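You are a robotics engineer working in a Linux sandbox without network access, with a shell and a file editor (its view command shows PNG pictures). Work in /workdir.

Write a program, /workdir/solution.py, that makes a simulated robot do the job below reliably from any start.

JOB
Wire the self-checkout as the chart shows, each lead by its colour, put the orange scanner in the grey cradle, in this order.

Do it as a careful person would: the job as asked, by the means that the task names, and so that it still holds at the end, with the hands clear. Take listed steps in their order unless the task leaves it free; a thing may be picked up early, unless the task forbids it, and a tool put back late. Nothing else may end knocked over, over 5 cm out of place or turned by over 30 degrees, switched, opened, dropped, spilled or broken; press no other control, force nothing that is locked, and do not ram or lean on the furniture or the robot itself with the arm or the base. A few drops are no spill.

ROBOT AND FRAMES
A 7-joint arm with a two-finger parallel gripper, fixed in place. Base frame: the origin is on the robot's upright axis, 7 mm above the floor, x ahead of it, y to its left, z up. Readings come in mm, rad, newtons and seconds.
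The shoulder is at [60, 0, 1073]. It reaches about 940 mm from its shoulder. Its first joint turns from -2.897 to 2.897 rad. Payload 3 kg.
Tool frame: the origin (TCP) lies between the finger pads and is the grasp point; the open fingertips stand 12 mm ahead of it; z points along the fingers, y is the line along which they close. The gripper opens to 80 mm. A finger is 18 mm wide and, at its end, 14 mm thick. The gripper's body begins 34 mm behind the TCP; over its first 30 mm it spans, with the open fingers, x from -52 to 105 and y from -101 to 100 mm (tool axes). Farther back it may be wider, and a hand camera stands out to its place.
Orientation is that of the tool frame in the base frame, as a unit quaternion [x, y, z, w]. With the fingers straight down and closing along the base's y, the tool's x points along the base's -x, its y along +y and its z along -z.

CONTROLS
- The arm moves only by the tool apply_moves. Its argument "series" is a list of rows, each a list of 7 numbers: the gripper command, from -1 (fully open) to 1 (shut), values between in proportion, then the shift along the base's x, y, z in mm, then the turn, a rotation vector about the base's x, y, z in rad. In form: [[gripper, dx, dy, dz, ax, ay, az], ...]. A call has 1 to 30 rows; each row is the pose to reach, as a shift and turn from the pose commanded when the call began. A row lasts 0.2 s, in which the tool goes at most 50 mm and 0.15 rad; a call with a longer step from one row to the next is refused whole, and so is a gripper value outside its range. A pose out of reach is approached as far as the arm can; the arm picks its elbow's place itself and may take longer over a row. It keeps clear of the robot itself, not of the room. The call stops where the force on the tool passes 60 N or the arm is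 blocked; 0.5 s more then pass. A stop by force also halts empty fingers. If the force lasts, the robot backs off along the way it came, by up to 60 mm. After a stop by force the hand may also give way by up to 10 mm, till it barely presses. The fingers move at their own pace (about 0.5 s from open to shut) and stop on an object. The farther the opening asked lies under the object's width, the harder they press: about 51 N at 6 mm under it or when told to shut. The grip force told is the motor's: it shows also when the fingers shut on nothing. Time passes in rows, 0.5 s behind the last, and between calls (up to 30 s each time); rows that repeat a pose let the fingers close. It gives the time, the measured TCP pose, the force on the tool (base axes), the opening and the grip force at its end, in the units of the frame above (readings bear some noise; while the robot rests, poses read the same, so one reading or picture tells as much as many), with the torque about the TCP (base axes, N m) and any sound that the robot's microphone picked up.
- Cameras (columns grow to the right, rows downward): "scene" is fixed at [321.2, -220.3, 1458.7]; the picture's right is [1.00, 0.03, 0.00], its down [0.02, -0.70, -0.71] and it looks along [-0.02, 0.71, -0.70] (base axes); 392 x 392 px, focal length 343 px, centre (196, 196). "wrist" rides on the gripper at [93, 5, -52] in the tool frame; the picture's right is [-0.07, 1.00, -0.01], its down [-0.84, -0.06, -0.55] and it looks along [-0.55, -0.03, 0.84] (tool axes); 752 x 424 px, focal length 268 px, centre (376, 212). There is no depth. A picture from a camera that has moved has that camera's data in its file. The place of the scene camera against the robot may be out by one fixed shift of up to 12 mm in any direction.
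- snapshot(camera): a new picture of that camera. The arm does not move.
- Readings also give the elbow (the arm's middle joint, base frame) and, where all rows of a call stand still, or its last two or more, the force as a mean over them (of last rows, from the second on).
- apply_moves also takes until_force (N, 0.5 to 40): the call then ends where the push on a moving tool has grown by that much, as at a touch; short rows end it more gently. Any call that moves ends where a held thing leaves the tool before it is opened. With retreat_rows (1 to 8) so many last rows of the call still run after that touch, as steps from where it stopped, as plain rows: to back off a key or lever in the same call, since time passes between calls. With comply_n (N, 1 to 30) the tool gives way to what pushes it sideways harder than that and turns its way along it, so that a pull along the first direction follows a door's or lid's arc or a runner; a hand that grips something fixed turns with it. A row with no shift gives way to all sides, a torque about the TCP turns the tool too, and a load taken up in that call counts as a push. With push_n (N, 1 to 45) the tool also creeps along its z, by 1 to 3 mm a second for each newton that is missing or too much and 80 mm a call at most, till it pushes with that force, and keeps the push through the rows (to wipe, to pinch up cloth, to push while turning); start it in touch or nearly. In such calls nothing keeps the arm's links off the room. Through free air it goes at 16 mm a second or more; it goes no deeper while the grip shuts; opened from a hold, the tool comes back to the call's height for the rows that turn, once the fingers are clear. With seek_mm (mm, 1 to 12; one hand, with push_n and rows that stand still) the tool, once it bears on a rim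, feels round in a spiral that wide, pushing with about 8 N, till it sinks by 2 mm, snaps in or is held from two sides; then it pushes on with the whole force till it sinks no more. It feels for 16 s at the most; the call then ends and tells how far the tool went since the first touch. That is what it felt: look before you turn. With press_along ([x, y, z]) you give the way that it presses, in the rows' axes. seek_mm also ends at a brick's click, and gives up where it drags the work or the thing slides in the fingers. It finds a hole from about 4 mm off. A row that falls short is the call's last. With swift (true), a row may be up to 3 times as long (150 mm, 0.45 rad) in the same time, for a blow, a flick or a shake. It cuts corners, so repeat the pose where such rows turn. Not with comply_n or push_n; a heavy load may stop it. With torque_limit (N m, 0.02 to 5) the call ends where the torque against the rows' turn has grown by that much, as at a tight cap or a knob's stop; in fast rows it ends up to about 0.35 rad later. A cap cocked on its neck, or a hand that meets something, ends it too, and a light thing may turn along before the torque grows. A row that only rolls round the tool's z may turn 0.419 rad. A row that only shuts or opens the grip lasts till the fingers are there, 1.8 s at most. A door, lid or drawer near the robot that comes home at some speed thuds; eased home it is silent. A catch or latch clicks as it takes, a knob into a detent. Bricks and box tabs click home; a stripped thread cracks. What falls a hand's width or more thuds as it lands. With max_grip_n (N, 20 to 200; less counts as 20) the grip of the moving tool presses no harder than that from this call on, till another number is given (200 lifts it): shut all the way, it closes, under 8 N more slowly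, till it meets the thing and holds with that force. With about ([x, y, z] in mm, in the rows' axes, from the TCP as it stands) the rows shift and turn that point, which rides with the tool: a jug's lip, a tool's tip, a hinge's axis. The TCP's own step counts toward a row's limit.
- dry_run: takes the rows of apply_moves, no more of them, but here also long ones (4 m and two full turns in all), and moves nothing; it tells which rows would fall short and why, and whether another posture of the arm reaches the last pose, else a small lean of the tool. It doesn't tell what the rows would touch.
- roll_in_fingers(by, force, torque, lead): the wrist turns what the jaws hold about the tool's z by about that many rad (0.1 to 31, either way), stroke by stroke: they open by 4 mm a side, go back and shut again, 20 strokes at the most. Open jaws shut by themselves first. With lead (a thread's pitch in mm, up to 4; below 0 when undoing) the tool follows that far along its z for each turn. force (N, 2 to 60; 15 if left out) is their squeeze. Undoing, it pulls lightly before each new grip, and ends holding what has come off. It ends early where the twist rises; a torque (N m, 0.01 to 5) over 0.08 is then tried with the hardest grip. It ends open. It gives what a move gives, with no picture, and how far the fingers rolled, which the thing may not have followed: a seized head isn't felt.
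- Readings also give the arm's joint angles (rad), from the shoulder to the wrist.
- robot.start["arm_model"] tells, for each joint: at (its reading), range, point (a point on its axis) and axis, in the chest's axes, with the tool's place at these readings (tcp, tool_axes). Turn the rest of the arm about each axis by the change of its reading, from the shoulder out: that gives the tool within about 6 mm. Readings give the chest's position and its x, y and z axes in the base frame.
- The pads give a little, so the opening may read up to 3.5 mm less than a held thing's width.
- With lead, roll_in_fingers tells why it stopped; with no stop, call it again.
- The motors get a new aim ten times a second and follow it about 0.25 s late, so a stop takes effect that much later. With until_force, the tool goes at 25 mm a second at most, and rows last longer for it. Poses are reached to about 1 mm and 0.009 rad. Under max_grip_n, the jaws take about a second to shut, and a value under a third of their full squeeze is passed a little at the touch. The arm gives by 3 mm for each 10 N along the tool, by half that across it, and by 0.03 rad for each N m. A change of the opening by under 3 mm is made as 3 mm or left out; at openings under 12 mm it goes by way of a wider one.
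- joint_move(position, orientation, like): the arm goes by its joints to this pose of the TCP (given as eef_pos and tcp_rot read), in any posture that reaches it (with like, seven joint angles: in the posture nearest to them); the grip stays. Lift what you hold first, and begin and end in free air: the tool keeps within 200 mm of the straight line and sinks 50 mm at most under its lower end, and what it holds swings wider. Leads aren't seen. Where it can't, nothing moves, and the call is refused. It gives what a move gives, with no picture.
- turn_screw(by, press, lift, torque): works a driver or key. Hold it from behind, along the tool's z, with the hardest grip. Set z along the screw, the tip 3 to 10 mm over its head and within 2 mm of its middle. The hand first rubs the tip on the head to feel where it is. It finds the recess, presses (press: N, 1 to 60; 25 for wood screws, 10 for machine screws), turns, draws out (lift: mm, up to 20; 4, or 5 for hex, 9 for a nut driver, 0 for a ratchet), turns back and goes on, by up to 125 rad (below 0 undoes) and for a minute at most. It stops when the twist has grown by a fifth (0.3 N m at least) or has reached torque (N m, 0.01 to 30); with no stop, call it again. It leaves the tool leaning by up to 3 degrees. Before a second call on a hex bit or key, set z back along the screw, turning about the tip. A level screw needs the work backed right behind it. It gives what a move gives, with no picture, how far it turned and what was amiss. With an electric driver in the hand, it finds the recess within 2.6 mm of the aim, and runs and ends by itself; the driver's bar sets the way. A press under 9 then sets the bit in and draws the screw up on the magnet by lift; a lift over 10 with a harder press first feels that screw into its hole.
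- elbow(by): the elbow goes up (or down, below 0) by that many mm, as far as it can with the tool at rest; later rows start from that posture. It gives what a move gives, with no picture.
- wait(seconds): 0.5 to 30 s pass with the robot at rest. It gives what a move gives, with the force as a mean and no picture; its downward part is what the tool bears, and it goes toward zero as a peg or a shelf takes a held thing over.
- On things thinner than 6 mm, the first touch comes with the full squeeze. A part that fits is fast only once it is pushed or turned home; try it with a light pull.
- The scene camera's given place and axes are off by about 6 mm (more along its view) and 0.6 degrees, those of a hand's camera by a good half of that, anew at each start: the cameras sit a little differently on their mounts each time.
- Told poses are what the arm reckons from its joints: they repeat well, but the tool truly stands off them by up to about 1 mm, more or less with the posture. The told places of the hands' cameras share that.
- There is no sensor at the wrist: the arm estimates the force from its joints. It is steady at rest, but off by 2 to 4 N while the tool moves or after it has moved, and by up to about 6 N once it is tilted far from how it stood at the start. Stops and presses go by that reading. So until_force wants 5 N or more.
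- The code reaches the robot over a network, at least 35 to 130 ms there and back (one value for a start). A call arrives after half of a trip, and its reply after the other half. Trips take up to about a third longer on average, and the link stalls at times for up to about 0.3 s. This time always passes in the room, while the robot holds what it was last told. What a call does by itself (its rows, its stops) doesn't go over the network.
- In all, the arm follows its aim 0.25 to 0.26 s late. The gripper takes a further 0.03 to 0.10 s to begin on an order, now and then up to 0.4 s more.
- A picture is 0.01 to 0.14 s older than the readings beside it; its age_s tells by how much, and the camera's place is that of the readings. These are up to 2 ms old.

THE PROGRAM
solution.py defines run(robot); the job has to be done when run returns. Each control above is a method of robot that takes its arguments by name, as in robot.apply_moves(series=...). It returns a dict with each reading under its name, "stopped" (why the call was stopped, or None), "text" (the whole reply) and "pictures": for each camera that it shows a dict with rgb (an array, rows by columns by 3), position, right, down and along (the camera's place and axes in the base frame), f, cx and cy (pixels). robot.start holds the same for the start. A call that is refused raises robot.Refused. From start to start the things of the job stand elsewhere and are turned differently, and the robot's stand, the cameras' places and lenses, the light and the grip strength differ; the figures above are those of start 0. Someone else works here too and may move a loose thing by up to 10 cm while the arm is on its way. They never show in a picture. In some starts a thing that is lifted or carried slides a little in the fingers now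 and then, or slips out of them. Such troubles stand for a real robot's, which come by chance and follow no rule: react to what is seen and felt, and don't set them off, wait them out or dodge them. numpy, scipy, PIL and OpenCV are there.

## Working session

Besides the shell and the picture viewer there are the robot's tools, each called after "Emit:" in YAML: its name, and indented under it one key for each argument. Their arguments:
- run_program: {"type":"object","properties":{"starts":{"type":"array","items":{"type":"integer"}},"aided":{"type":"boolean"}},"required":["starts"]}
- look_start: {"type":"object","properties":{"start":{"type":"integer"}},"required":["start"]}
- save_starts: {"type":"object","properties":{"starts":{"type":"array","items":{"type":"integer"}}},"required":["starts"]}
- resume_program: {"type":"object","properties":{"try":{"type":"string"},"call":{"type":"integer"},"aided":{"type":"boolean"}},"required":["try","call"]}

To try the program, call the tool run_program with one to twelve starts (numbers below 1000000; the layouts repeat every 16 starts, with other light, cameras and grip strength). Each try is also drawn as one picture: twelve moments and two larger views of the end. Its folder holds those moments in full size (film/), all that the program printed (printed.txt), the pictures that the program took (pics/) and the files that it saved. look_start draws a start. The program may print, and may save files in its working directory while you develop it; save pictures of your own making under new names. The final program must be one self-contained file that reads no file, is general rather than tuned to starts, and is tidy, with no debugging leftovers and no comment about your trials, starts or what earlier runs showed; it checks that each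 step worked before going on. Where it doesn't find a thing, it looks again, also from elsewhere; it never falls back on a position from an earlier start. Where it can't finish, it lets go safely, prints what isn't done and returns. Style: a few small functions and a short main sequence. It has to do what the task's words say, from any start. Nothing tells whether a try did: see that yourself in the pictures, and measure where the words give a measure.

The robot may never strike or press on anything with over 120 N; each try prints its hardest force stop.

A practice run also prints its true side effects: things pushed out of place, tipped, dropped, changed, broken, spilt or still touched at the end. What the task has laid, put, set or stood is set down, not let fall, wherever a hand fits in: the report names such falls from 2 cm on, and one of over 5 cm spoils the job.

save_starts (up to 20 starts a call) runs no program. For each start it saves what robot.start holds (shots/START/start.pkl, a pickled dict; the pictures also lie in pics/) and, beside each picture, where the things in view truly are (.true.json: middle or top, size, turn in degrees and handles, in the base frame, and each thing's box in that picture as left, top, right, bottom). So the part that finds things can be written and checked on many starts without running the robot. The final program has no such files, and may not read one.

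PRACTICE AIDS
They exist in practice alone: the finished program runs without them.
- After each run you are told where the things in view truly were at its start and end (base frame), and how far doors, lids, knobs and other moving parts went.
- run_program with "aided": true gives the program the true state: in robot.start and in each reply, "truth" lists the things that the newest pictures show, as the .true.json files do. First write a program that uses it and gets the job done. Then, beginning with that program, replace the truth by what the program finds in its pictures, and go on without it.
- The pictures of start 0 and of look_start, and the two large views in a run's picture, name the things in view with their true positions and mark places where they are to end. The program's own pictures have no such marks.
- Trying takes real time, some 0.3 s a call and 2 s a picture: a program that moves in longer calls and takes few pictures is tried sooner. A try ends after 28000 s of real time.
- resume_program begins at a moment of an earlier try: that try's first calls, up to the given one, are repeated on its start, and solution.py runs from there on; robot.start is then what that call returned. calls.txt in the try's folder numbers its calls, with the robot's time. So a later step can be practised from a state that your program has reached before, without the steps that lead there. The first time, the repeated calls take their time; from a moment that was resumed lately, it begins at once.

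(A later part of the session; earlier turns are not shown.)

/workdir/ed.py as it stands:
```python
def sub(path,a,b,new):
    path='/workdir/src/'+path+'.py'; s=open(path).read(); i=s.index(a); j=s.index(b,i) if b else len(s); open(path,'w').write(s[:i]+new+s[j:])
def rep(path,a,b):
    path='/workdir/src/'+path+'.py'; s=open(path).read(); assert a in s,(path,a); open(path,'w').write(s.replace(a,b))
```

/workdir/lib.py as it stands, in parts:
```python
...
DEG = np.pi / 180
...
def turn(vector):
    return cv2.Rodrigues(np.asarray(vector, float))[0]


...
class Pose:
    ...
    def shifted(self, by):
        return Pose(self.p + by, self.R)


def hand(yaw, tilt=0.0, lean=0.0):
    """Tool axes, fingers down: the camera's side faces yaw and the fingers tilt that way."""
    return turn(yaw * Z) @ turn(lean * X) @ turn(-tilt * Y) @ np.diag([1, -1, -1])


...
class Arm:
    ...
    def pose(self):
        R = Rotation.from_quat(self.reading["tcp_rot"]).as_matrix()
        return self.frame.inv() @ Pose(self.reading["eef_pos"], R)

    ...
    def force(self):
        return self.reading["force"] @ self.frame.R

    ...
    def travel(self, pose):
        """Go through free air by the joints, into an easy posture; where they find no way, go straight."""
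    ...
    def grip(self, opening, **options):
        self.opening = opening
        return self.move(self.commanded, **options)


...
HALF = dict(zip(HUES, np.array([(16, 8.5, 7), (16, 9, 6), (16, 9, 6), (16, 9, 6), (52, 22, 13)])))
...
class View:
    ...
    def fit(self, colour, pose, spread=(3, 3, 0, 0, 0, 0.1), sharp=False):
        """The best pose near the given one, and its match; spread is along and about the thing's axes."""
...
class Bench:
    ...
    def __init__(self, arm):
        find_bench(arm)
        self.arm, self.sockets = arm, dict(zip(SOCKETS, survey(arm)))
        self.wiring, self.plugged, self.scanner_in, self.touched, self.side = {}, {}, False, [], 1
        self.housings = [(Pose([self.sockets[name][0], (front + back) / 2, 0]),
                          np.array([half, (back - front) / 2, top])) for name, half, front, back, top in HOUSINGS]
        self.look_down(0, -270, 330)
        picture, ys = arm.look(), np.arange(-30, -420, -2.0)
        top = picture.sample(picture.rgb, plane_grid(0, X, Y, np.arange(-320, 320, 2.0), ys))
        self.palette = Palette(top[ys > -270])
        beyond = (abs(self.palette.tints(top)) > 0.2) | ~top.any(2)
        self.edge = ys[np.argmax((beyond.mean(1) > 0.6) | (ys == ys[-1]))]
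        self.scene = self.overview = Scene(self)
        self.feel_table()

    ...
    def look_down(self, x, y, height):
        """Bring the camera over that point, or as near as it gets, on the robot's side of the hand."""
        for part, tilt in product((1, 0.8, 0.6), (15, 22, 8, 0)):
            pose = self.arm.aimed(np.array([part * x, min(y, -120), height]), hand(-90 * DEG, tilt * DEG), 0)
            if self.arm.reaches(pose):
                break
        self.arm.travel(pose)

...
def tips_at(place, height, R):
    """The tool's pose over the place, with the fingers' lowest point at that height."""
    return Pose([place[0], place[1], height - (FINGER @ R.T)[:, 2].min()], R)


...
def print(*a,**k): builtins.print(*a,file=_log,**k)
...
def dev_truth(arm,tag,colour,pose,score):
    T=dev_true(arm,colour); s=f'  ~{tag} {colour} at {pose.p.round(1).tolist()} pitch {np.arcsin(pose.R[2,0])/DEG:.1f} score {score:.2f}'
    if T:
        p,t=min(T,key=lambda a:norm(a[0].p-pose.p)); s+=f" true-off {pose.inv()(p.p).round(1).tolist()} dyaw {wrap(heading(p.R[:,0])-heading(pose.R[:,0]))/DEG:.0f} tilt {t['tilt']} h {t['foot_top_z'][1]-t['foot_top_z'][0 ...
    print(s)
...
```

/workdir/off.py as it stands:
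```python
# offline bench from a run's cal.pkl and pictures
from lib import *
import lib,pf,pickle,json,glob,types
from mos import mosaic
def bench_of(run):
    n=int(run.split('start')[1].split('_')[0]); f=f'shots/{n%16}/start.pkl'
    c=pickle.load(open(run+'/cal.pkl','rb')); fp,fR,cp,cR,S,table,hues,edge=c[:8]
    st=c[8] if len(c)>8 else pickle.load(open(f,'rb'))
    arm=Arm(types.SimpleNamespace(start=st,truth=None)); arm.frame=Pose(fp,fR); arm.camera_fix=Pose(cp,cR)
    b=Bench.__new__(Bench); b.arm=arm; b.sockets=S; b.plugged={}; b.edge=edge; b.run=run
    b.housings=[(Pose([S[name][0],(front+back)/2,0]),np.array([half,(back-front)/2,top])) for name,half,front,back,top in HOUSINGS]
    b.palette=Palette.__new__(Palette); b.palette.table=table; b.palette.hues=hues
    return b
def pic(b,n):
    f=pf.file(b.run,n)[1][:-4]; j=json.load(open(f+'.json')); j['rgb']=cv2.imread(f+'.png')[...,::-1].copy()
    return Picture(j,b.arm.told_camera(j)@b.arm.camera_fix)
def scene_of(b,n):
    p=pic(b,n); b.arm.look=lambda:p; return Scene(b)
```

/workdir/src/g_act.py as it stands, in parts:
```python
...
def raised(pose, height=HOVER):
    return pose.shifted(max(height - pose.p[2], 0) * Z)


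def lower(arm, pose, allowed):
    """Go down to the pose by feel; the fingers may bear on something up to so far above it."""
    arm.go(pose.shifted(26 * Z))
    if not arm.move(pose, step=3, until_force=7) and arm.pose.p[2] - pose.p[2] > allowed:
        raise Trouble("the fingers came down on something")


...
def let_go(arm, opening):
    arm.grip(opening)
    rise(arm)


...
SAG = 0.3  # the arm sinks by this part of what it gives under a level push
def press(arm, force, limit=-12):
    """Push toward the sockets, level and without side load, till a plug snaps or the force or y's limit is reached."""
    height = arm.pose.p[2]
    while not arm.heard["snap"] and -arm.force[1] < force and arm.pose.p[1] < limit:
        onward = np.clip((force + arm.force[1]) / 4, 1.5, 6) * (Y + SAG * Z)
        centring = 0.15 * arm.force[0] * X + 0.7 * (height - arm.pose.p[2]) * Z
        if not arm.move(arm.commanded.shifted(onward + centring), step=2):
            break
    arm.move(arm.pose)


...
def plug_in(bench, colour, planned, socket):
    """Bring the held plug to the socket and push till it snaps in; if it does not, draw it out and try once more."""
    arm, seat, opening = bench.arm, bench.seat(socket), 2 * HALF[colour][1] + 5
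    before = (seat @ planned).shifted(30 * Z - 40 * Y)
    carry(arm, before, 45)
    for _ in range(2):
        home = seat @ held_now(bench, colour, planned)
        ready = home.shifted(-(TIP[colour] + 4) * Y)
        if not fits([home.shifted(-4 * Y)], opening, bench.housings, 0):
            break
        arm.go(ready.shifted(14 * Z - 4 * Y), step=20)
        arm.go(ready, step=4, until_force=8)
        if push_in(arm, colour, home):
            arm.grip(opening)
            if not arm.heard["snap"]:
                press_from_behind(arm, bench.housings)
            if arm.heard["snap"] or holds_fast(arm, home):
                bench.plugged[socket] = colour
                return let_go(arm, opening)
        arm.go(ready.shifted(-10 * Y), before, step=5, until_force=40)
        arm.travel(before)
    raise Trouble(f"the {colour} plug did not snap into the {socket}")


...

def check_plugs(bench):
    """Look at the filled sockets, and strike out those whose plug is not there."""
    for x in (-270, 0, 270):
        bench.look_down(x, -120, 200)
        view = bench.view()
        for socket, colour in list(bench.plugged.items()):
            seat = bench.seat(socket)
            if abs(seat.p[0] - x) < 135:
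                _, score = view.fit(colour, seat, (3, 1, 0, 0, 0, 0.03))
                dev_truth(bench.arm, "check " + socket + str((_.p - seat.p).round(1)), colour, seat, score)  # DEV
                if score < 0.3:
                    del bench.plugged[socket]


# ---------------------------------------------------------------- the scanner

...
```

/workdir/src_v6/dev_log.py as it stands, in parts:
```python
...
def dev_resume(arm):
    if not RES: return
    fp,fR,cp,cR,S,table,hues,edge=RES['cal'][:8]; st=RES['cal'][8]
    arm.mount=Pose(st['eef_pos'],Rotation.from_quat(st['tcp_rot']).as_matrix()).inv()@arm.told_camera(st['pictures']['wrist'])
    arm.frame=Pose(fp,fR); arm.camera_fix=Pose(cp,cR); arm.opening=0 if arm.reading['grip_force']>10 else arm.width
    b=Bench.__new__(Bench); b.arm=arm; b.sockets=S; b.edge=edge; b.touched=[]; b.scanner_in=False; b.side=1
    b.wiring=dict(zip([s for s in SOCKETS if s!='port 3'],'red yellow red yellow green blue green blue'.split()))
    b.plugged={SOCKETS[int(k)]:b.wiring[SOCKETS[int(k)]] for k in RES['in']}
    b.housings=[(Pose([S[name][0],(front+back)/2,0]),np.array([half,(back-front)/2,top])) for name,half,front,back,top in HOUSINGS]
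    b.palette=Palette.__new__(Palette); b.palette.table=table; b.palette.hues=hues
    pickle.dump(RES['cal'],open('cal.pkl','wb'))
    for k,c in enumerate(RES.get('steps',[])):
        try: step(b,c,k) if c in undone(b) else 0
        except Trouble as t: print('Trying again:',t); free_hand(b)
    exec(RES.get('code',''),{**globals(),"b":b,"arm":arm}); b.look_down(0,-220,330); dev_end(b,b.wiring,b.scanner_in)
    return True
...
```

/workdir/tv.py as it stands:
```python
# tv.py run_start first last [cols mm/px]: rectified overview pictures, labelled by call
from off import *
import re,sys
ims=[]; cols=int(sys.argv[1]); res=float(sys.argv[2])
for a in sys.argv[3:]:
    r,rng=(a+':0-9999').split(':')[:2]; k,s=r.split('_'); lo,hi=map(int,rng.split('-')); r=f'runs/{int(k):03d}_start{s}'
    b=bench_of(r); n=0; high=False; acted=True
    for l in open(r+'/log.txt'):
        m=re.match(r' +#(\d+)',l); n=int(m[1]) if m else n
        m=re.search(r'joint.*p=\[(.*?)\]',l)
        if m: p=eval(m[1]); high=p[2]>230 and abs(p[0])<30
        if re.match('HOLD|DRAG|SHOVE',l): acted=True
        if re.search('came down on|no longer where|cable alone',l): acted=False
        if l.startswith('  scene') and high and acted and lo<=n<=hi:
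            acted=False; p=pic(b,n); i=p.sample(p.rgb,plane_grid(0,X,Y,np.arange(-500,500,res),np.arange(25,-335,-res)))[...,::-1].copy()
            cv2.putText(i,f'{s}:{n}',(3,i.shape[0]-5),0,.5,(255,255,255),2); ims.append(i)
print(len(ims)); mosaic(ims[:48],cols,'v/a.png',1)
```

```bash
cd /workdir && python3 - <<'E'
from ed import *
rep('g_act','''    """Push toward the sockets, level and without side load, till a plug snaps or the force or y's limit is reached."""
    height = arm.pose.p[2]
    while not arm.heard["snap"] and -arm.force[1] < force and arm.pose.p[1] < limit:
        onward = np.clip((force + arm.force[1]) / 4, 1.5, 6) * (Y + SAG * Z)
''','''    """Push toward the sockets, level and without side load, up to the force or y's limit; lightly after a snap."""
    height = arm.pose.p[2]
    while (missing := (10 if arm.heard["snap"] else force) + arm.force[1]) > 0 and arm.pose.p[1] < limit:
        onward = np.clip(missing / 4, 1.5, 6) * (Y + SAG * Z)
''')
rep('g_act','''                bench.plugged[socket] = colour
''','''                bench.plugged[socket], bench.grips[socket] = colour, (home, opening)
''')
rep('e_bench','''        self.wiring, self.plugged, self.scanner_in, self.touched, self.side = {}, {}, False, [], 1
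''','''        self.wiring, self.plugged, self.grips, self.scanner_in, self.touched, self.side = {}, {}, {}, False, [], 1
''')
sub('g_act','def check_plugs(bench):','# ---------------------------------------------------------------- the scanner','''def press_again(arm, home, opening):
    """Take a plug that has backed out a little, and press it home."""
    start = home.shifted(-4 * Y)
    arm.grip(opening)
    arm.travel(raised(start, 130))
    lower(arm, start, 2)
    arm.grip(0)
    arm.heard["snap"] = 0
    press(arm, min(8 + 0.6 * arm.reading["grip_force"], 40), home.p[1] + 1)
    print("REPRESS", arm.pose.p - start.p, arm.heard["snap"])  # DEV
    let_go(arm, opening)


def check_plugs(bench):
    """Look at the filled sockets: strike out those whose plug is gone, and press in a plug that stands out."""
    depths = {}
    for x in (-270, 0, 270):
        bench.look_down(x, -120, 200)
        view = bench.view()
        for socket in [socket for socket in bench.plugged if abs(bench.sockets[socket][0] - x) < 135]:
            colour, seat = bench.plugged[socket], bench.seat(socket)
            if view.fit(colour, seat, (3, 1, 0, 0, 0, 0.03))[1] < 0.3:
                del bench.plugged[socket]
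            else:
                depths[socket] = view.fit(colour, seat, (3, 1, 0, 0, 0, 0.06), sharp=True)[0].p[1] - seat.p[1]
            dev_truth(bench.arm, "check " + socket, colour, seat, depths.get(socket, -99))  # DEV
    for socket, depth in depths.items():
        if depth < np.median(list(depths.values())) - 1.2:
            press_again(bench.arm, *bench.grips[socket])


''')
E
./mk; grep -n "the scanner$" src/g_act.py; cat > resume.txt <<'E'
dict(run='087_start155',steps=[],code='''
for s,c in b.plugged.items(): b.grips[s]=(b.seat(s)@tips_at([-3,0],1.2-HALF[c][2],turn(-10*DEG*Y)@hand(np.pi)),2*HALF[c][1]+5)
check_plugs(b); check_plugs(b)
''',**{'in':'01235678'})
E
```

```text
430:# ---------------------------------------------------------------- the scanner
```

Emit:
resume_program:
  try: "087_start155"
  call: 323
  aided: true

```text
start 155: the program crashed; ended at 715 s after 0 calls; force stops 0; side effects: none; picture: runs/095_start155/film.png
truly, at the start (base frame, mm): red lead middle [366.0, 122.0, 751.0]; red plug middle [302.0, 273.0, 756.0], turned -4.0 degrees; red plug middle [371.0, 260.0, 756.0], turned 30.0 degrees; yellow lead middle [124.0, 561.0, 752.0]; yellow plug middle [196.0, 463.0, 756.0], turned -85.0 degrees; yellow plug middle [281.0, 505.0, 756.0], turned -91.0 degrees; green lead middle [31.0, 534.0, 752.0]; green plug middle [34.0, 402.0, 756.0], turned -140.0 degrees; green plug middle [171.0, 415.0, 756.0], turned -136.0 degrees; blue lead middle [452.0, 352.0, 752.0]; blue plug middle [320.0, 427.0, 757.0], turned 76.0 degrees; blue plug middle [350.0, 443.0, 757.0], turned 87.0 degrees; orange scanner middle [217.0, 330.0, 763.0], turned -62.0 degrees; grey cradle top [252.0, 684.0, 796.0],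 turned -42.0 degrees
truly, at the end (base frame, mm): red lead middle [97.0, 532.0, 761.0]; red plug middle [89.0, 720.0, 780.0], turned -41.0 degrees; red plug middle [285.0, 543.0, 780.0], turned -43.0 degrees; yellow lead middle [152.0, 470.0, 760.0]; yellow plug middle [316.0, 516.0, 779.0], turned -42.0 degrees; yellow plug middle [197.0, 623.0, 780.0], turned -42.0 degrees; green lead middle [346.0, 294.0, 760.0]; green plug middle [494.0, 355.0, 780.0], turned -42.0 degrees; green plug middle [375.0, 463.0, 780.0], turned -42.0 degrees; blue lead middle [401.0, 260.0, 761.0]; blue plug middle [405.0, 435.0, 780.0], turned -41.0 degrees; blue plug middle [603.0, 260.0, 780.0], turned -42.0 degrees; orange scanner middle [570.0, -1.0, 763.0], turned -132.0 degrees; grey cradle top [252.0, 684.0, 796.0], turned -42.0 degrees; wiring chart middle [483.0, 773.0, 879.0], turned -43.0 degrees
Traceback (most recent call last):
  File "solution.py", line 1485, in run
    if dev_resume(arm): return  # DEV
       ~~~~~~~~~~^^^^^
  File "solution.py", line 1521, in dev_resume
    exec(RES.get('code',''),{**globals(),"b":b,"arm":arm}); b.look_down(0,-220,330); dev_end(b,b.wiring,b.scanner_in)
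    ~~~~^^^^^^^^^^^^^^^^^^^^^^^^^^^^^^^^^^^^^^^^^^^^^^^^^^
  File "<string>", line 2, in <module>
AttributeError: 'Bench' object has no attribute 'grips'
```

```bash
cd /workdir && rm resume.txt; cut -c1-135 $(ls -d runs/* | tail -1)/log.txt | grep -v -E "~END|snap w|joint|scene|OFF"
```

```text
(no output)
```

```bash
cd /workdir && sed -i 's/b.touched=\[\]; b.scanner_in/b.touched=[]; b.grips={}; b.scanner_in/' src/dev_log.py && ./mk; cat > resume.txt <<'E'
dict(run='087_start155',steps=[],code='''
for s,c in b.plugged.items(): b.grips[s]=(b.seat(s)@tips_at([-3,0],1.2-HALF[c][2],turn(-10*DEG*Y)@hand(np.pi)),2*HALF[c][1]+5)
check_plugs(b); check_plugs(b)
''',**{'in':'01235678'})
E
```

```text
(no output)
```

Emit:
resume_program:
  try: "087_start155"
  call: 323
  aided: true

```text
start 155: the program ran to its end; ended at 756 s after 27 calls; force stops 0; side effects: none; picture: runs/096_start155/film.png
truly, at the start (base frame, mm): red lead middle [366.0, 122.0, 751.0]; red plug middle [302.0, 273.0, 756.0], turned -4.0 degrees; red plug middle [371.0, 260.0, 756.0], turned 30.0 degrees; yellow lead middle [124.0, 561.0, 752.0]; yellow plug middle [196.0, 463.0, 756.0], turned -85.0 degrees; yellow plug middle [281.0, 505.0, 756.0], turned -91.0 degrees; green lead middle [31.0, 534.0, 752.0]; green plug middle [34.0, 402.0, 756.0], turned -140.0 degrees; green plug middle [171.0, 415.0, 756.0], turned -136.0 degrees; blue lead middle [452.0, 352.0, 752.0]; blue plug middle [320.0, 427.0, 757.0], turned 76.0 degrees; blue plug middle [350.0, 443.0, 757.0], turned 87.0 degrees; orange scanner middle [217.0, 330.0, 763.0], turned -62.0 degrees; grey cradle top [252.0, 684.0, 796.0], turned -42.0 degrees
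truly, at the end (base frame, mm): red lead middle [97.0, 532.0, 761.0]; red plug middle [89.0, 720.0, 780.0], turned -41.0 degrees; red plug middle [285.0, 543.0, 780.0], turned -43.0 degrees; yellow lead middle [152.0, 470.0, 760.0]; yellow plug middle [316.0, 516.0, 779.0], turned -42.0 degrees; yellow plug middle [197.0, 623.0, 780.0], turned -42.0 degrees; green lead middle [346.0, 295.0, 760.0]; green plug middle [494.0, 355.0, 780.0], turned -42.0 degrees; green plug middle [375.0, 463.0, 780.0], turned -42.0 degrees; blue lead middle [402.0, 260.0, 761.0]; blue plug middle [407.0, 437.0, 780.0], turned -42.0 degrees; blue plug middle [603.0, 260.0, 780.0], turned -42.0 degrees; orange scanner middle [570.0, -1.0, 763.0], turned -132.0 degrees; grey cradle top [252.0, 684.0, 796.0], turned -42.0 degrees
RESULT 8 False
```

```bash
cd /workdir && rm resume.txt; cut -c1-135 $(ls -d runs/* | tail -1)/log.txt | grep -v -E "~END|snap w|joint|scene|OFF"
```

```text
  ~check printer red at [-345.4, -16.0, 29.8] pitch 0.0 score 2.07 true-off [-0.9, 0.4, 0.2] dyaw 1 tilt 90 h 12
  ~check reader yellow at [-200.1, -15.9, 29.9] pitch 0.0 score 1.61 true-off [-0.7, 0.5, 0.1] dyaw 0 tilt 90 h 13
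  ~check port 1 red at [-80.1, -16.0, 30.0] pitch 0.0 score 1.50 true-off [-1.0, 1.6, -0.0] dyaw -1 tilt 90 h 12
  ~check port 2 yellow at [-40.0, -16.1, 30.1] pitch 0.0 score 0.97 true-off [-0.3, 0.6, -1.1] dyaw 0 tilt 91 h 13
  ~check port 4 green at [40.0, -16.0, 29.9] pitch 0.0 score 1.25 true-off [-0.2, 1.3, 0.1] dyaw 0 tilt 90 h 12
  ~check port 5 blue at [80.0, -16.0, 30.0] pitch 0.0 score -1.66 true-off [-2.9, 0.2, -0.0] dyaw 1 tilt 90 h 15
  ~check card terminal green at [200.2, -16.0, 30.0] pitch 0.0 score 1.19 true-off [-0.7, 0.7, -0.0] dyaw 0 tilt 90 h 12
  ~check router blue at [345.3, -16.0, 29.8] pitch 0.0 score 1.38 true-off [-0.2, 1.3, 0.2] dyaw 0 tilt 90 h 14
   #7 apply t=724.7 (2.0) p=[270.3, -47.1, 126.6] F=[0.2, 1.0, -0.4] r=[0.2, 0.0, -0.1] w=23.2/0.0 {} 1
   #9 apply t=727.4 (1.0) p=[80.3, -22.4, 63.4] F=[0.2, 0.2, 1.0] r=[-0.1, -0.0, 0.1] w=23.2/0.1 {} 2
   #10 apply t=729.8 (2.1) p=[80.3, -23.3, 37.4] F=[0.9, -0.4, 1.8] r=[-0.2, 0.0, 0.1] w=23.2/0.1 {'until_force': 7} 9
   #11 apply t=730.8 (1.7) p=[80.2, -23.3, 37.5] F=[0.5, -0.6, 2.0] r=[-0.1, -0.0, 0.3] w=16.3/27.0 {} 1
   #12 apply t=732.2 (3.4) p=[80.2, -20.4, 37.9] F=[1.2, -8.8, -0.2] r=[-0.6, -0.0, 0.1] w=16.3/27.3 {} 4
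   #13 apply t=733.3 (1.4) p=[80.2, -20.4, 37.9] F=[-0.2, -19.6, 2.8] r=[-0.7, 0.0, -0.0] w=16.3/26.7 {} 2
   #14 apply t=734.1 (1.8) p=[80.2, -20.4, 37.9] F=[1.0, -23.8, 2.1] r=[-0.9, -0.0, -0.0] w=16.3/26.9 {} 1
   #15 apply t=734.9 (1.4) p=[80.2, -20.4, 38.0] F=[0.1, -27.3, 3.3] r=[-1.0, -0.0, -0.0] w=16.3/26.9 {} 1
   #16 apply t=735.7 (0.9) p=[80.2, -20.4, 37.9] F=[1.0, -1.7, 1.5] r=[-0.8, 0.0, 0.1] w=16.3/27.2 {} 1
REPRESS [0.15 2.65 0.31] 0
   #17 apply t=737.1 (1.6) p=[80.2, -20.4, 37.9] F=[1.3, -1.1, 1.1] r=[0.1, 0.0, 0.1] w=22.4/0.0 {} 1
   #18 apply t=743.0 (5.4) p=[80.3, -20.4, 170.2] F=[1.0, -0.2, -1.0] r=[0.1, 0.0, 0.1] w=22.4/0.0 {'until_force': 10} 7
   #20 apply t=747.3 (1.3) p=[-270.1, -47.8, 125.4] F=[0.8, 1.5, 0.7] r=[-0.1, -0.2, 0.0] w=22.4/0.1 {} 1
  ~check printer red at [-345.4, -16.0, 29.8] pitch 0.0 score 1.79 true-off [-0.9, 0.4, 0.2] dyaw 1 tilt 90 h 12
  ~check reader yellow at [-200.1, -15.9, 29.9] pitch 0.0 score 1.70 true-off [-0.7, 0.5, 0.1] dyaw 0 tilt 90 h 13
  ~check port 1 red at [-80.1, -16.0, 30.0] pitch 0.0 score 1.45 true-off [-1.0, 1.6, -0.0] dyaw -1 tilt 90 h 12
  ~check port 2 yellow at [-40.0, -16.1, 30.1] pitch 0.0 score 1.82 true-off [-0.3, 0.6, -1.1] dyaw 0 tilt 91 h 13
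  ~check port 4 green at [40.0, -16.0, 29.9] pitch 0.0 score 1.44 true-off [-0.2, 1.3, 0.1] dyaw 0 tilt 90 h 12
  ~check port 5 blue at [80.0, -16.0, 30.0] pitch 0.0 score 1.62 true-off [-0.0, 0.1, -0.0] dyaw 0 tilt 90 h 14
  ~check card terminal green at [200.2, -16.0, 30.0] pitch 0.0 score 1.73 true-off [-0.7, 0.7, -0.0] dyaw 0 tilt 90 h 12
  ~check router blue at [345.3, -16.0, 29.8] pitch 0.0 score 1.49 true-off [-0.2, 1.3, 0.2] dyaw 0 tilt 90 h 14
RESULT 8 False 756.3
```

Emit:
run_program:
  starts: [2003,2005,130,137,152,154,142,143]
  aided: true

```text
start 2003: the program ran to its end; ended at 1003 s after 586 calls; force stops 0; side effects: none; picture: runs/097_start2003/film.png
truly, at the start (base frame, mm): red lead middle [570.0, 144.0, 746.0]; red plug middle [453.0, 214.0, 748.0], turned 55.0 degrees; red plug middle [471.0, 277.0, 748.0], turned 32.0 degrees; yellow lead middle [395.0, 635.0, 744.0]; yellow plug middle [371.0, 491.0, 748.0], turned 151.0 degrees; yellow plug middle [464.0, 496.0, 748.0], turned -173.0 degrees; green lead middle [226.0, 480.0, 744.0]; green plug middle [322.0, 368.0, 748.0], turned -114.0 degrees; green plug middle [357.0, 404.0, 748.0], turned -118.0 degrees; blue lead middle [665.0, 155.0, 746.0]; blue plug middle [582.0, 269.0, 749.0], turned -25.0 degrees; blue plug middle [640.0, 305.0, 749.0], turned 45.0 degrees; orange scanner middle [511.0, 362.0, 755.0], turned 128.0 degrees; grey cradle top [533.0, 649.0, 788.0], turned -51.0 degrees
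truly, at the end (base frame, mm): red lead middle [352.0, 529.0, 755.0]; red plug middle [379.0, 712.0, 772.0], turned -51.0 degrees; red plug middle [543.0, 504.0, 772.0], turned -53.0 degrees; yellow lead middle [411.0, 460.0, 753.0]; yellow plug middle [470.0, 599.0, 771.0], turned -51.0 degrees; yellow plug middle [569.0, 474.0, 771.0], turned -52.0 degrees; green lead middle [577.0, 308.0, 753.0]; green plug middle [619.0, 411.0, 772.0], turned -52.0 degrees; green plug middle [720.0, 285.0, 772.0], turned -50.0 degrees; blue lead middle [540.0, 378.0, 754.0]; blue plug middle [530.0, 545.0, 758.0], turned -4.0 degrees; blue plug middle [725.0, 357.0, 749.0], turned -79.0 degrees; orange scanner middle [533.0, 649.0, 801.0], turned 129.0 degrees; grey cradle top [533.0, 649.0, 788.0], turned -51.0 degrees
RESULT 6 True

start 2005: the program ran to its end; ended at 845 s after 432 calls; force stops 0; side effects: none; picture: runs/097_start2005/film.png
truly, at the start (base frame, mm): red lead middle [569.0, 180.0, 742.0]; red plug middle [468.0, 289.0, 745.0], turned 22.0 degrees; red plug middle [495.0, 313.0, 745.0], turned 42.0 degrees; yellow lead middle [254.0, 651.0, 742.0]; yellow plug middle [347.0, 516.0, 745.0], turned -133.0 degrees; yellow plug middle [384.0, 586.0, 745.0], turned -126.0 degrees; green lead middle [223.0, 575.0, 742.0]; green plug middle [259.0, 425.0, 745.0], turned -174.0 degrees; green plug middle [319.0, 463.0, 745.0], turned -159.0 degrees; blue lead middle [611.0, 315.0, 742.0]; blue plug middle [488.0, 430.0, 746.0], turned 43.0 degrees; blue plug middle [540.0, 429.0, 746.0], turned 45.0 degrees; orange scanner middle [402.0, 344.0, 752.0], turned 148.0 degrees; grey cradle top [470.0, 699.0, 785.0], turned -45.0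 degrees
truly, at the end (base frame, mm): red lead middle [307.0, 556.0, 750.0]; red plug middle [310.0, 745.0, 769.0], turned -44.0 degrees; red plug middle [496.0, 556.0, 769.0], turned -46.0 degrees; yellow lead middle [416.0, 480.0, 755.0]; yellow plug middle [412.0, 640.0, 769.0], turned -41.0 degrees; yellow plug middle [523.0, 528.0, 769.0], turned -49.0 degrees; green lead middle [541.0, 304.0, 749.0]; green plug middle [693.0, 357.0, 769.0], turned -45.0 degrees; green plug middle [580.0, 471.0, 769.0], turned -45.0 degrees; blue lead middle [703.0, 279.0, 751.0]; blue plug middle [796.0, 255.0, 770.0], turned -45.0 degrees; blue plug middle [610.0, 443.0, 769.0], turned -45.0 degrees; orange scanner middle [471.0, 698.0, 798.0], turned -46.0 degrees; grey cradle top [470.0, 699.0, 785.0], turned -45.0 degrees
RESULT 8 True

start 130: the program ran to its end; ended at 776 s after 391 calls; force stops 0; side effects: none; picture: runs/097_start130/film.png
truly, at the start (base frame, mm): red lead middle [595.0, 132.0, 743.0]; red plug middle [477.0, 138.0, 747.0], turned 96.0 degrees; red plug middle [449.0, 231.0, 747.0], turned 54.0 degrees; yellow lead middle [240.0, 551.0, 743.0]; yellow plug middle [340.0, 425.0, 747.0], turned -137.0 degrees; yellow plug middle [332.0, 455.0, 747.0], turned -119.0 degrees; green lead middle [245.0, 370.0, 744.0]; green plug middle [352.0, 243.0, 747.0], turned -164.0 degrees; green plug middle [311.0, 270.0, 747.0], turned -133.0 degrees; blue lead middle [613.0, 162.0, 745.0]; blue plug middle [518.0, 213.0, 748.0], turned 8.0 degrees; blue plug middle [508.0, 307.0, 748.0], turned 46.0 degrees; orange scanner middle [427.0, 347.0, 754.0], turned -10.0 degrees; grey cradle top [393.0, 634.0, 787.0], turned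 -40.0 degrees
truly, at the end (base frame, mm): red lead middle [293.0, 516.0, 758.0]; red plug middle [433.0, 495.0, 771.0], turned -40.0 degrees; red plug middle [228.0, 664.0, 771.0], turned -40.0 degrees; yellow lead middle [307.0, 430.0, 751.0]; yellow plug middle [341.0, 571.0, 770.0], turned -38.0 degrees; yellow plug middle [463.0, 469.0, 771.0], turned -41.0 degrees; green lead middle [505.0, 250.0, 751.0]; green plug middle [649.0, 316.0, 771.0], turned -40.0 degrees; green plug middle [525.0, 418.0, 771.0], turned -39.0 degrees; blue lead middle [673.0, 225.0, 772.0]; blue plug middle [558.0, 393.0, 771.0], turned 143.0 degrees; blue plug middle [761.0, 225.0, 771.0], turned 140.0 degrees; orange scanner middle [395.0, 634.0, 800.0], turned 140.0 degrees; grey cradle top [393.0, 634.0, 787.0], turned -40.0 degrees; wiring chart middle [693.0, 653.0, 865.0], turned -36.0 degrees
RESULT 8 True

start 137: the program ran to its end; ended at 881 s after 426 calls; force stops 0; side effects: none; picture: runs/097_start137/film.png
truly, at the start (base frame, mm): red lead middle [375.0, 205.0, 745.0]; red plug middle [246.0, 282.0, 748.0], turned 33.0 degrees; red plug middle [290.0, 336.0, 748.0], turned 47.0 degrees; yellow lead middle [111.0, 583.0, 746.0]; yellow plug middle [203.0, 423.0, 748.0], turned -142.0 degrees; yellow plug middle [233.0, 564.0, 748.0], turned -171.0 degrees; green lead middle [146.0, 508.0, 745.0]; green plug middle [272.0, 449.0, 748.0], turned -144.0 degrees; green plug middle [279.0, 482.0, 748.0], turned -131.0 degrees; blue lead middle [392.0, 270.0, 745.0]; blue plug middle [251.0, 336.0, 749.0], turned 55.0 degrees; blue plug middle [283.0, 381.0, 749.0], turned 55.0 degrees; orange scanner middle [325.0, 522.0, 755.0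], turned -130.0 degrees; grey cradle top [305.0, 691.0, 788.0], turned -43.0 degrees
truly, at the end (base frame, mm): red lead middle [146.0, 543.0, 754.0]; red plug middle [144.0, 730.0, 772.0], turned -42.0 degrees; red plug middle [336.0, 549.0, 771.0], turned -43.0 degrees; yellow lead middle [189.0, 513.0, 758.0]; yellow plug middle [250.0, 631.0, 772.0], turned -41.0 degrees; yellow plug middle [364.0, 522.0, 771.0], turned -47.0 degrees; green lead middle [489.0, 319.0, 755.0]; green plug middle [424.0, 467.0, 772.0], turned -43.0 degrees; green plug middle [540.0, 356.0, 772.0], turned -42.0 degrees; blue lead middle [555.0, 280.0, 752.0]; blue plug middle [647.0, 259.0, 772.0], turned -44.0 degrees; blue plug middle [455.0, 440.0, 772.0], turned -42.0 degrees; orange scanner middle [307.0, 690.0, 801.0], turned -43.0 degrees; grey cradle top [305.0, 691.0, 788.0], turned -43.0 degrees
RESULT 8 True

start 152: the program ran to its end; ended at 774 s after 388 calls; force stops 0; side effects: none; picture: runs/097_start152/film.png
truly, at the start (base frame, mm): red lead middle [571.0, 252.0, 744.0]; red plug middle [435.0, 309.0, 747.0], turned 75.0 degrees; red plug middle [457.0, 352.0, 747.0], turned 66.0 degrees; yellow lead middle [150.0, 714.0, 744.0]; yellow plug middle [308.0, 642.0, 747.0], turned -77.0 degrees; yellow plug middle [268.0, 729.0, 747.0], turned -143.0 degrees; green lead middle [98.0, 707.0, 745.0]; green plug middle [154.0, 585.0, 747.0], turned -109.0 degrees; green plug middle [209.0, 592.0, 748.0], turned -167.0 degrees; blue lead middle [627.0, 371.0, 744.0]; blue plug middle [463.0, 396.0, 748.0], turned 101.0 degrees; blue plug middle [543.0, 473.0, 748.0], turned 96.0 degrees; orange scanner middle [419.0, 519.0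, 754.0], turned 125.0 degrees; grey cradle top [404.0, 787.0, 787.0], turned -46.0 degrees
truly, at the end (base frame, mm): red lead middle [292.0, 682.0, 758.0]; red plug middle [429.0, 644.0, 772.0], turned -46.0 degrees; red plug middle [245.0, 835.0, 771.0], turned -46.0 degrees; yellow lead middle [308.0, 577.0, 753.0]; yellow plug middle [346.0, 730.0, 771.0], turned -46.0 degrees; yellow plug middle [456.0, 615.0, 771.0], turned -47.0 degrees; green lead middle [520.0, 466.0, 753.0]; green plug middle [512.0, 557.0, 771.0], turned -46.0 degrees; green plug middle [623.0, 442.0, 772.0], turned -45.0 degrees; blue lead middle [525.0, 353.0, 752.0]; blue plug middle [542.0, 530.0, 771.0], turned -45.0 degrees; blue plug middle [725.0, 339.0, 771.0], turned -46.0 degrees; orange scanner middle [406.0, 787.0, 800.0], turned 134.0 degrees; grey cradle top [404.0, 787.0, 787.0], turned -46.0 degrees
RESULT 8 True

start 154: the program ran to its end; ended at 800 s after 385 calls; force stops 0; side effects: none; picture: runs/097_start154/film.png
truly, at the start (base frame, mm): red lead middle [477.0, 299.0, 745.0]; red plug middle [342.0, 372.0, 748.0], turned 60.0 degrees; red plug middle [367.0, 388.0, 748.0], turned 76.0 degrees; yellow lead middle [194.0, 740.0, 745.0]; yellow plug middle [261.0, 625.0, 748.0], turned -118.0 degrees; yellow plug middle [315.0, 628.0, 748.0], turned -147.0 degrees; green lead middle [19.0, 611.0, 744.0]; green plug middle [166.0, 527.0, 748.0], turned -115.0 degrees; green plug middle [153.0, 595.0, 748.0], turned -117.0 degrees; blue lead middle [597.0, 340.0, 745.0]; blue plug middle [520.0, 437.0, 749.0], turned 33.0 degrees; blue plug middle [524.0, 495.0, 749.0], turned 54.0 degrees; orange scanner middle [370.0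, 525.0, 755.0], turned 148.0 degrees; grey cradle top [350.0, 782.0, 788.0], turned -44.0 degrees
truly, at the end (base frame, mm): red lead middle [227.0, 664.0, 755.0]; red plug middle [380.0, 640.0, 773.0], turned -43.0 degrees; red plug middle [187.0, 822.0, 773.0], turned -44.0 degrees; yellow lead middle [259.0, 570.0, 754.0]; yellow plug middle [293.0, 721.0, 772.0], turned -41.0 degrees; yellow plug middle [409.0, 613.0, 772.0], turned -44.0 degrees; green lead middle [495.0, 460.0, 756.0]; green plug middle [467.0, 557.0, 773.0], turned -44.0 degrees; green plug middle [583.0, 447.0, 773.0], turned -43.0 degrees; blue lead middle [523.0, 358.0, 754.0]; blue plug middle [689.0, 348.0, 772.0], turned -45.0 degrees; blue plug middle [497.0, 530.0, 772.0], turned -42.0 degrees; orange scanner middle [350.0, 783.0, 801.0], turned -44.0 degrees; grey cradle top [350.0, 782.0, 788.0], turned -44.0 degrees
RESULT 8 True

start 142: the program ran to its end; ended at 1160 s after 584 calls; force stops 0; side effects: none; picture: runs/097_start142/film.png
truly, at the start (base frame, mm): red lead middle [524.0, -43.0, 749.0]; red plug middle [453.0, 53.0, 752.0], turned -19.0 degrees; red plug middle [485.0, 122.0, 752.0], turned 12.0 degrees; yellow lead middle [262.0, 536.0, 749.0]; yellow plug middle [327.0, 454.0, 752.0], turned -109.0 degrees; yellow plug middle [407.0, 427.0, 752.0], turned -138.0 degrees; green lead middle [177.0, 392.0, 749.0]; green plug middle [250.0, 224.0, 752.0], turned -142.0 degrees; green plug middle [219.0, 328.0, 752.0], turned 152.0 degrees; blue lead middle [709.0, 85.0, 749.0]; blue plug middle [608.0, 169.0, 753.0], turned 23.0 degrees; blue plug middle [606.0, 214.0, 753.0], turned 35.0 degrees; orange scanner middle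 [408.0, 263.0, 759.0], turned -17.0 degrees; grey cradle top [407.0, 548.0, 792.0], turned -46.0 degrees
truly, at the end (base frame, mm): red lead middle [278.0, 420.0, 759.0]; red plug middle [433.0, 405.0, 777.0], turned -46.0 degrees; red plug middle [247.0, 595.0, 776.0], turned -46.0 degrees; yellow lead middle [308.0, 343.0, 758.0]; yellow plug middle [349.0, 491.0, 777.0], turned -45.0 degrees; yellow plug middle [460.0, 377.0, 776.0], turned -47.0 degrees; green lead middle [528.0, 226.0, 759.0]; green plug middle [516.0, 319.0, 777.0], turned -46.0 degrees; green plug middle [629.0, 204.0, 776.0], turned -45.0 degrees; blue lead middle [539.0, 102.0, 757.0]; blue plug middle [546.0, 292.0, 776.0], turned -45.0 degrees; blue plug middle [731.0, 102.0, 777.0], turned -46.0 degrees; orange scanner middle [408.0, 545.0, 805.0], turned 135.0 degrees; grey cradle top [407.0, 548.0, 792.0], turned -46.0 degrees
RESULT 8 True

start 143: the program ran to its end; ended at 924 s after 451 calls; force stops 0; side effects: none; picture: runs/097_start143/film.png
truly, at the start (base frame, mm): red lead middle [441.0, 289.0, 752.0]; red plug middle [284.0, 354.0, 756.0], turned 54.0 degrees; red plug middle [349.0, 382.0, 756.0], turned 75.0 degrees; yellow lead middle [206.0, 643.0, 752.0]; yellow plug middle [243.0, 465.0, 756.0], turned -170.0 degrees; yellow plug middle [308.0, 579.0, 756.0], turned -175.0 degrees; green lead middle [67.0, 601.0, 752.0]; green plug middle [88.0, 493.0, 756.0], turned -83.0 degrees; green plug middle [182.0, 479.0, 756.0], turned -155.0 degrees; blue lead middle [619.0, 288.0, 752.0]; blue plug middle [462.0, 386.0, 757.0], turned 61.0 degrees; blue plug middle [566.0, 375.0, 757.0], turned 86.0 degrees; orange scanner middle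 [407.0, 536.0, 763.0], turned 45.0 degrees; grey cradle top [326.0, 726.0, 796.0], turned -41.0 degrees
truly, at the end (base frame, mm): red lead middle [211.0, 630.0, 767.0]; red plug middle [362.0, 586.0, 779.0], turned -44.0 degrees; red plug middle [163.0, 759.0, 780.0], turned -41.0 degrees; yellow lead middle [238.0, 522.0, 760.0]; yellow plug middle [271.0, 665.0, 779.0], turned -45.0 degrees; yellow plug middle [393.0, 560.0, 780.0], turned -45.0 degrees; green lead middle [437.0, 402.0, 763.0]; green plug middle [454.0, 507.0, 780.0], turned -41.0 degrees; green plug middle [576.0, 403.0, 780.0], turned -40.0 degrees; blue lead middle [502.0, 288.0, 761.0]; blue plug middle [687.0, 309.0, 780.0], turned 139.0 degrees; blue plug middle [486.0, 483.0, 779.0], turned 139.0 degrees; orange scanner middle [328.0, 725.0, 809.0], turned -41.0 degrees; grey cradle top [326.0, 726.0, 796.0], turned -41.0 degrees
RESULT 8 True
```

```bash
cd /workdir && ./st runs/097*; for r in runs/097*; do echo -n "${r#*start}: "; grep "~END" $r/log.txt | sed -E 's/.*true-off \[([^,]*),.*dyaw (\S+).*/\1(\2)/' | tr '\n' ' '; echo; done
```

```text
130: oDg N Dy y+ y+ rL + r+ b+ b+ gL + g+ o=8 True
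137: S S oDg U y+ N y+ rL + r+ b+ b+ gL !(tool got)) gW20 !(green thing) gL + g+ o=8 True
142: oDg N Dy Dy y+ y+ rL + r+ b+ Db b+ gsh gL !(early (None)) gL !(early (None)) Dg gsh gL !(early (None)) gL !(early (None)) gsh gL - R+ g+ o=8 True
143: S S S S S oDg y+ y+ rL + r+ Db b+ b!(tool got)) b+ gL + g+ o!(tool got) o=8 True
152: oDg !(cable alone) Dg Dg N y+ y+ rL + r+ Db b+ b+ gL + g+ o=8 True
154: oDg Dg N y+ y+ Dr rL + r+ b+ Db b+ gL + g+ o=8 True
2003: oDg U y+ N y+ rL + Dr !(cable alone) Dr !(cable alone) Dr !(cable alone) Dr !(cable alone) Dr !(cable alone) r+ !(take it) !(take it) !(take it) !(take it) !(take it) !(take it) !(take it) !(take it) !(take it) !(take it) gL + g+ !(take it) !(take it) !(take it) !(take it) !(take it) !(take it) o=6 True
2005: oDg y+ Dy y+ rsh rL - R- fast:True r+ N b+ b+ gL + g+ R oW1 !(orange thing) o=8 True
130: 0.1(-0) 0.1(2) 0.4(-0) -0.5(-1) -0.3(1) 2.6(-177) 0.5(-0) 2.4(180) 1.1(180) 
137: -0.6(1) 0.5(2) -0.3(0) -0.6(-4) 0.9(0) 0.6(1) 0.2(1) 0.5(-1) 0.5(0) 
142: 0.5(-0) 0.5(1) 0.3(-0) -0.0(-1) -0.5(-0) 0.0(1) -0.1(1) -1.0(-0) -1.6(-179) 
143: 2.2(-0) -1.2(-4) -1.0(-3) -0.3(-4) -0.6(-0) 3.3(180) 1.0(1) 3.0(180) -0.5(-0) 
152: 0.5(-0) 0.2(-0) 0.1(-0) -0.6(-1) -0.6(-0) 0.2(1) -0.9(1) -1.5(-0) 0.9(180) 
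154: -0.6(-0) -0.9(3) 0.3(1) 0.8(-0) 0.1(-0) -0.7(2) 0.4(1) -0.5(-1) 1.3(-0) 
2003: 1.8(0) 1.9(0) -0.8(-2) 0.7(-1) 0.2(-1) 47.2(-28) 0.1(1) 47.1(-28) 0.3(-180) 
2005: -0.2(2) -0.6(5) 0.4(-0) 0.2(-3) 1.0(1) 0.8(1) 1.8(1) 2.2(1) 0.1(-0) 
```

```bash
cd /workdir && python3 tv.py 3 1.7 97_2003:100-520; grep -n -E "^(NEXT|HOLD|LIFT|DRAG|Trying|PUSH|NUDGE)|scene" runs/097_start2003/log.txt | sed -n 22,75p | cut -c1-170
```

```text
6
155:NEXT yellow [-114.31 -138.87    6.  ] -23 port 2 t 221.3
156:HOLD yellow 0 -3 1.2 30.0 0 [] side 1 tilt 10
180:PUSH [-0.1   0.69  0.41] 1
186:  scene b(137,-65,-174/88) b(129,-135,116/87) r(90,-269,-163/92) r(52,-215,174/87) g(-334,-262,6/90) g(-347,-184,-14/85)
189:  scene b(136,-65,-170/50) r(89,-269,-164/95) r(50,-215,174/91)
190:NEXT red [  89.65 -269.03    6.  ] -163 printer t 266.8
191:HOLD red 3 -8 1.2 30.0 0 [] side -1 tilt 18
201:LIFT [ 170.74 -154.    590.39] [  13.   -154.    590.39] -16.562344877049384 [ 38.59 -45.21]
222:PUSH [ 0.32  2.07 -1.97] 1
228:  scene b(131,-62,171/89) b(85,-131,95/83) r(120,-196,-23/58) g(-334,-262,7/90) g(-348,-184,-14/86)
231:  scene b(82,-131,84/89) b(131,-63,170/80) r(118,-196,-15/57)
232:NEXT red [ 120.04 -196.08    6.  ] -23 port 1 t 352.2
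235:  scene b(131,-63,171/89) b(83,-132,87/83) r(117,-196,-16/55)
236:DRAG red 6 slack 450 [  61. -180.] [-69. -40.] tilt 0
243:Trying again: the fingers did not shut on the cable alone
249:  scene b(132,-62,171/89) b(85,-131,94/83) r(121,-197,-23/58) g(-334,-262,6/90) g(-347,-184,-13/86)
252:  scene b(82,-131,85/89) b(130,-63,171/73) r(116,-196,-18/58)
253:NEXT red [ 121.08 -196.61    6.  ] -23 port 1 t 378.2
256:  scene b(131,-63,171/89) b(83,-132,86/84) r(118,-196,-16/55)
257:DRAG red 10 slack 426 [  35. -176.] [-80.   0.] tilt 0
264:Trying again: the fingers did not shut on the cable alone
270:  scene b(132,-62,171/89) b(85,-131,94/84) r(121,-196,-24/56) g(-334,-262,6/90) g(-347,-184,-14/86)
273:  scene b(82,-131,85/89) b(131,-64,171/74) r(118,-197,-16/59)
274:NEXT red [ 120.65 -196.45    6.  ] -24 port 1 t 402.6
277:  scene b(131,-63,171/89) b(83,-131,87/84) r(119,-195,-14/55)
278:DRAG red 13 slack 402 [  13. -173.] [-69. -40.] tilt 0
285:Trying again: the fingers did not shut on the cable alone
291:  scene b(131,-62,171/88) b(85,-131,93/83) r(120,-196,-27/55) g(-334,-262,7/90) g(-347,-184,-14/86)
294:  scene b(82,-131,84/89) b(131,-63,171/74) r(118,-196,-16/58)
295:NEXT red [ 120.06 -196.36    6.  ] -27 port 1 t 426.8
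298:  scene b(131,-63,171/89) b(83,-132,87/83) r(118,-196,-16/55)
299:DRAG red 17 slack 378 [ -11. -168.] [-57. -57.] tilt 0
306:Trying again: the fingers did not shut on the cable alone
312:  scene b(131,-63,171/89) b(85,-131,94/83) r(120,-196,-24/61) g(-334,-262,6/90) g(-347,-184,-13/86)
315:  scene b(82,-131,85/89) b(131,-63,171/74) r(118,-196,-15/59)
316:NEXT red [ 120.21 -196.25    6.  ] -24 port 1 t 451.2
319:  scene b(131,-63,170/89) b(83,-132,86/83) r(118,-197,-15/55)
320:DRAG red 20 slack 354 [ -35. -168.] [-80.   0.] tilt 0
327:Trying again: the fingers did not shut on the cable alone
333:  scene b(131,-63,171/89) b(85,-131,94/83) r(120,-196,-24/59) g(-334,-262,7/89) g(-347,-184,-13/85)
336:  scene b(82,-131,84/88) b(131,-63,170/73) r(118,-196,-15/57)
337:NEXT red [ 119.51 -196.01    6.  ] -24 port 1 t 476.0
338:HOLD red 65 -3 4.7 30.0 -24 [np.float64(-32.0)] side 1 tilt 28
367:PUSH [-0.44  2.52  1.79] 1
373:  scene g(-335,-262,7/89) g(-347,-184,-13/86)
376:  scene o(497,-228,180/92)
379:  scene o(495,-229,180/96)
382:  scene g(-335,-261,6/93) g(-348,-183,-14/93)
385:  scene g(-335,-261,8/94) g(-347,-183,-14/92)
386:Trying again: no plug of the blue lead is found where the hand can take it
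392:  scene g(-334,-261,6/89) g(-347,-184,-14/85)
395:  scene o(496,-229,180/92)
398:  scene o(495,-229,180/96)
401:  scene g(-348,-184,-15/93) g(-335,-262,7/93)
```

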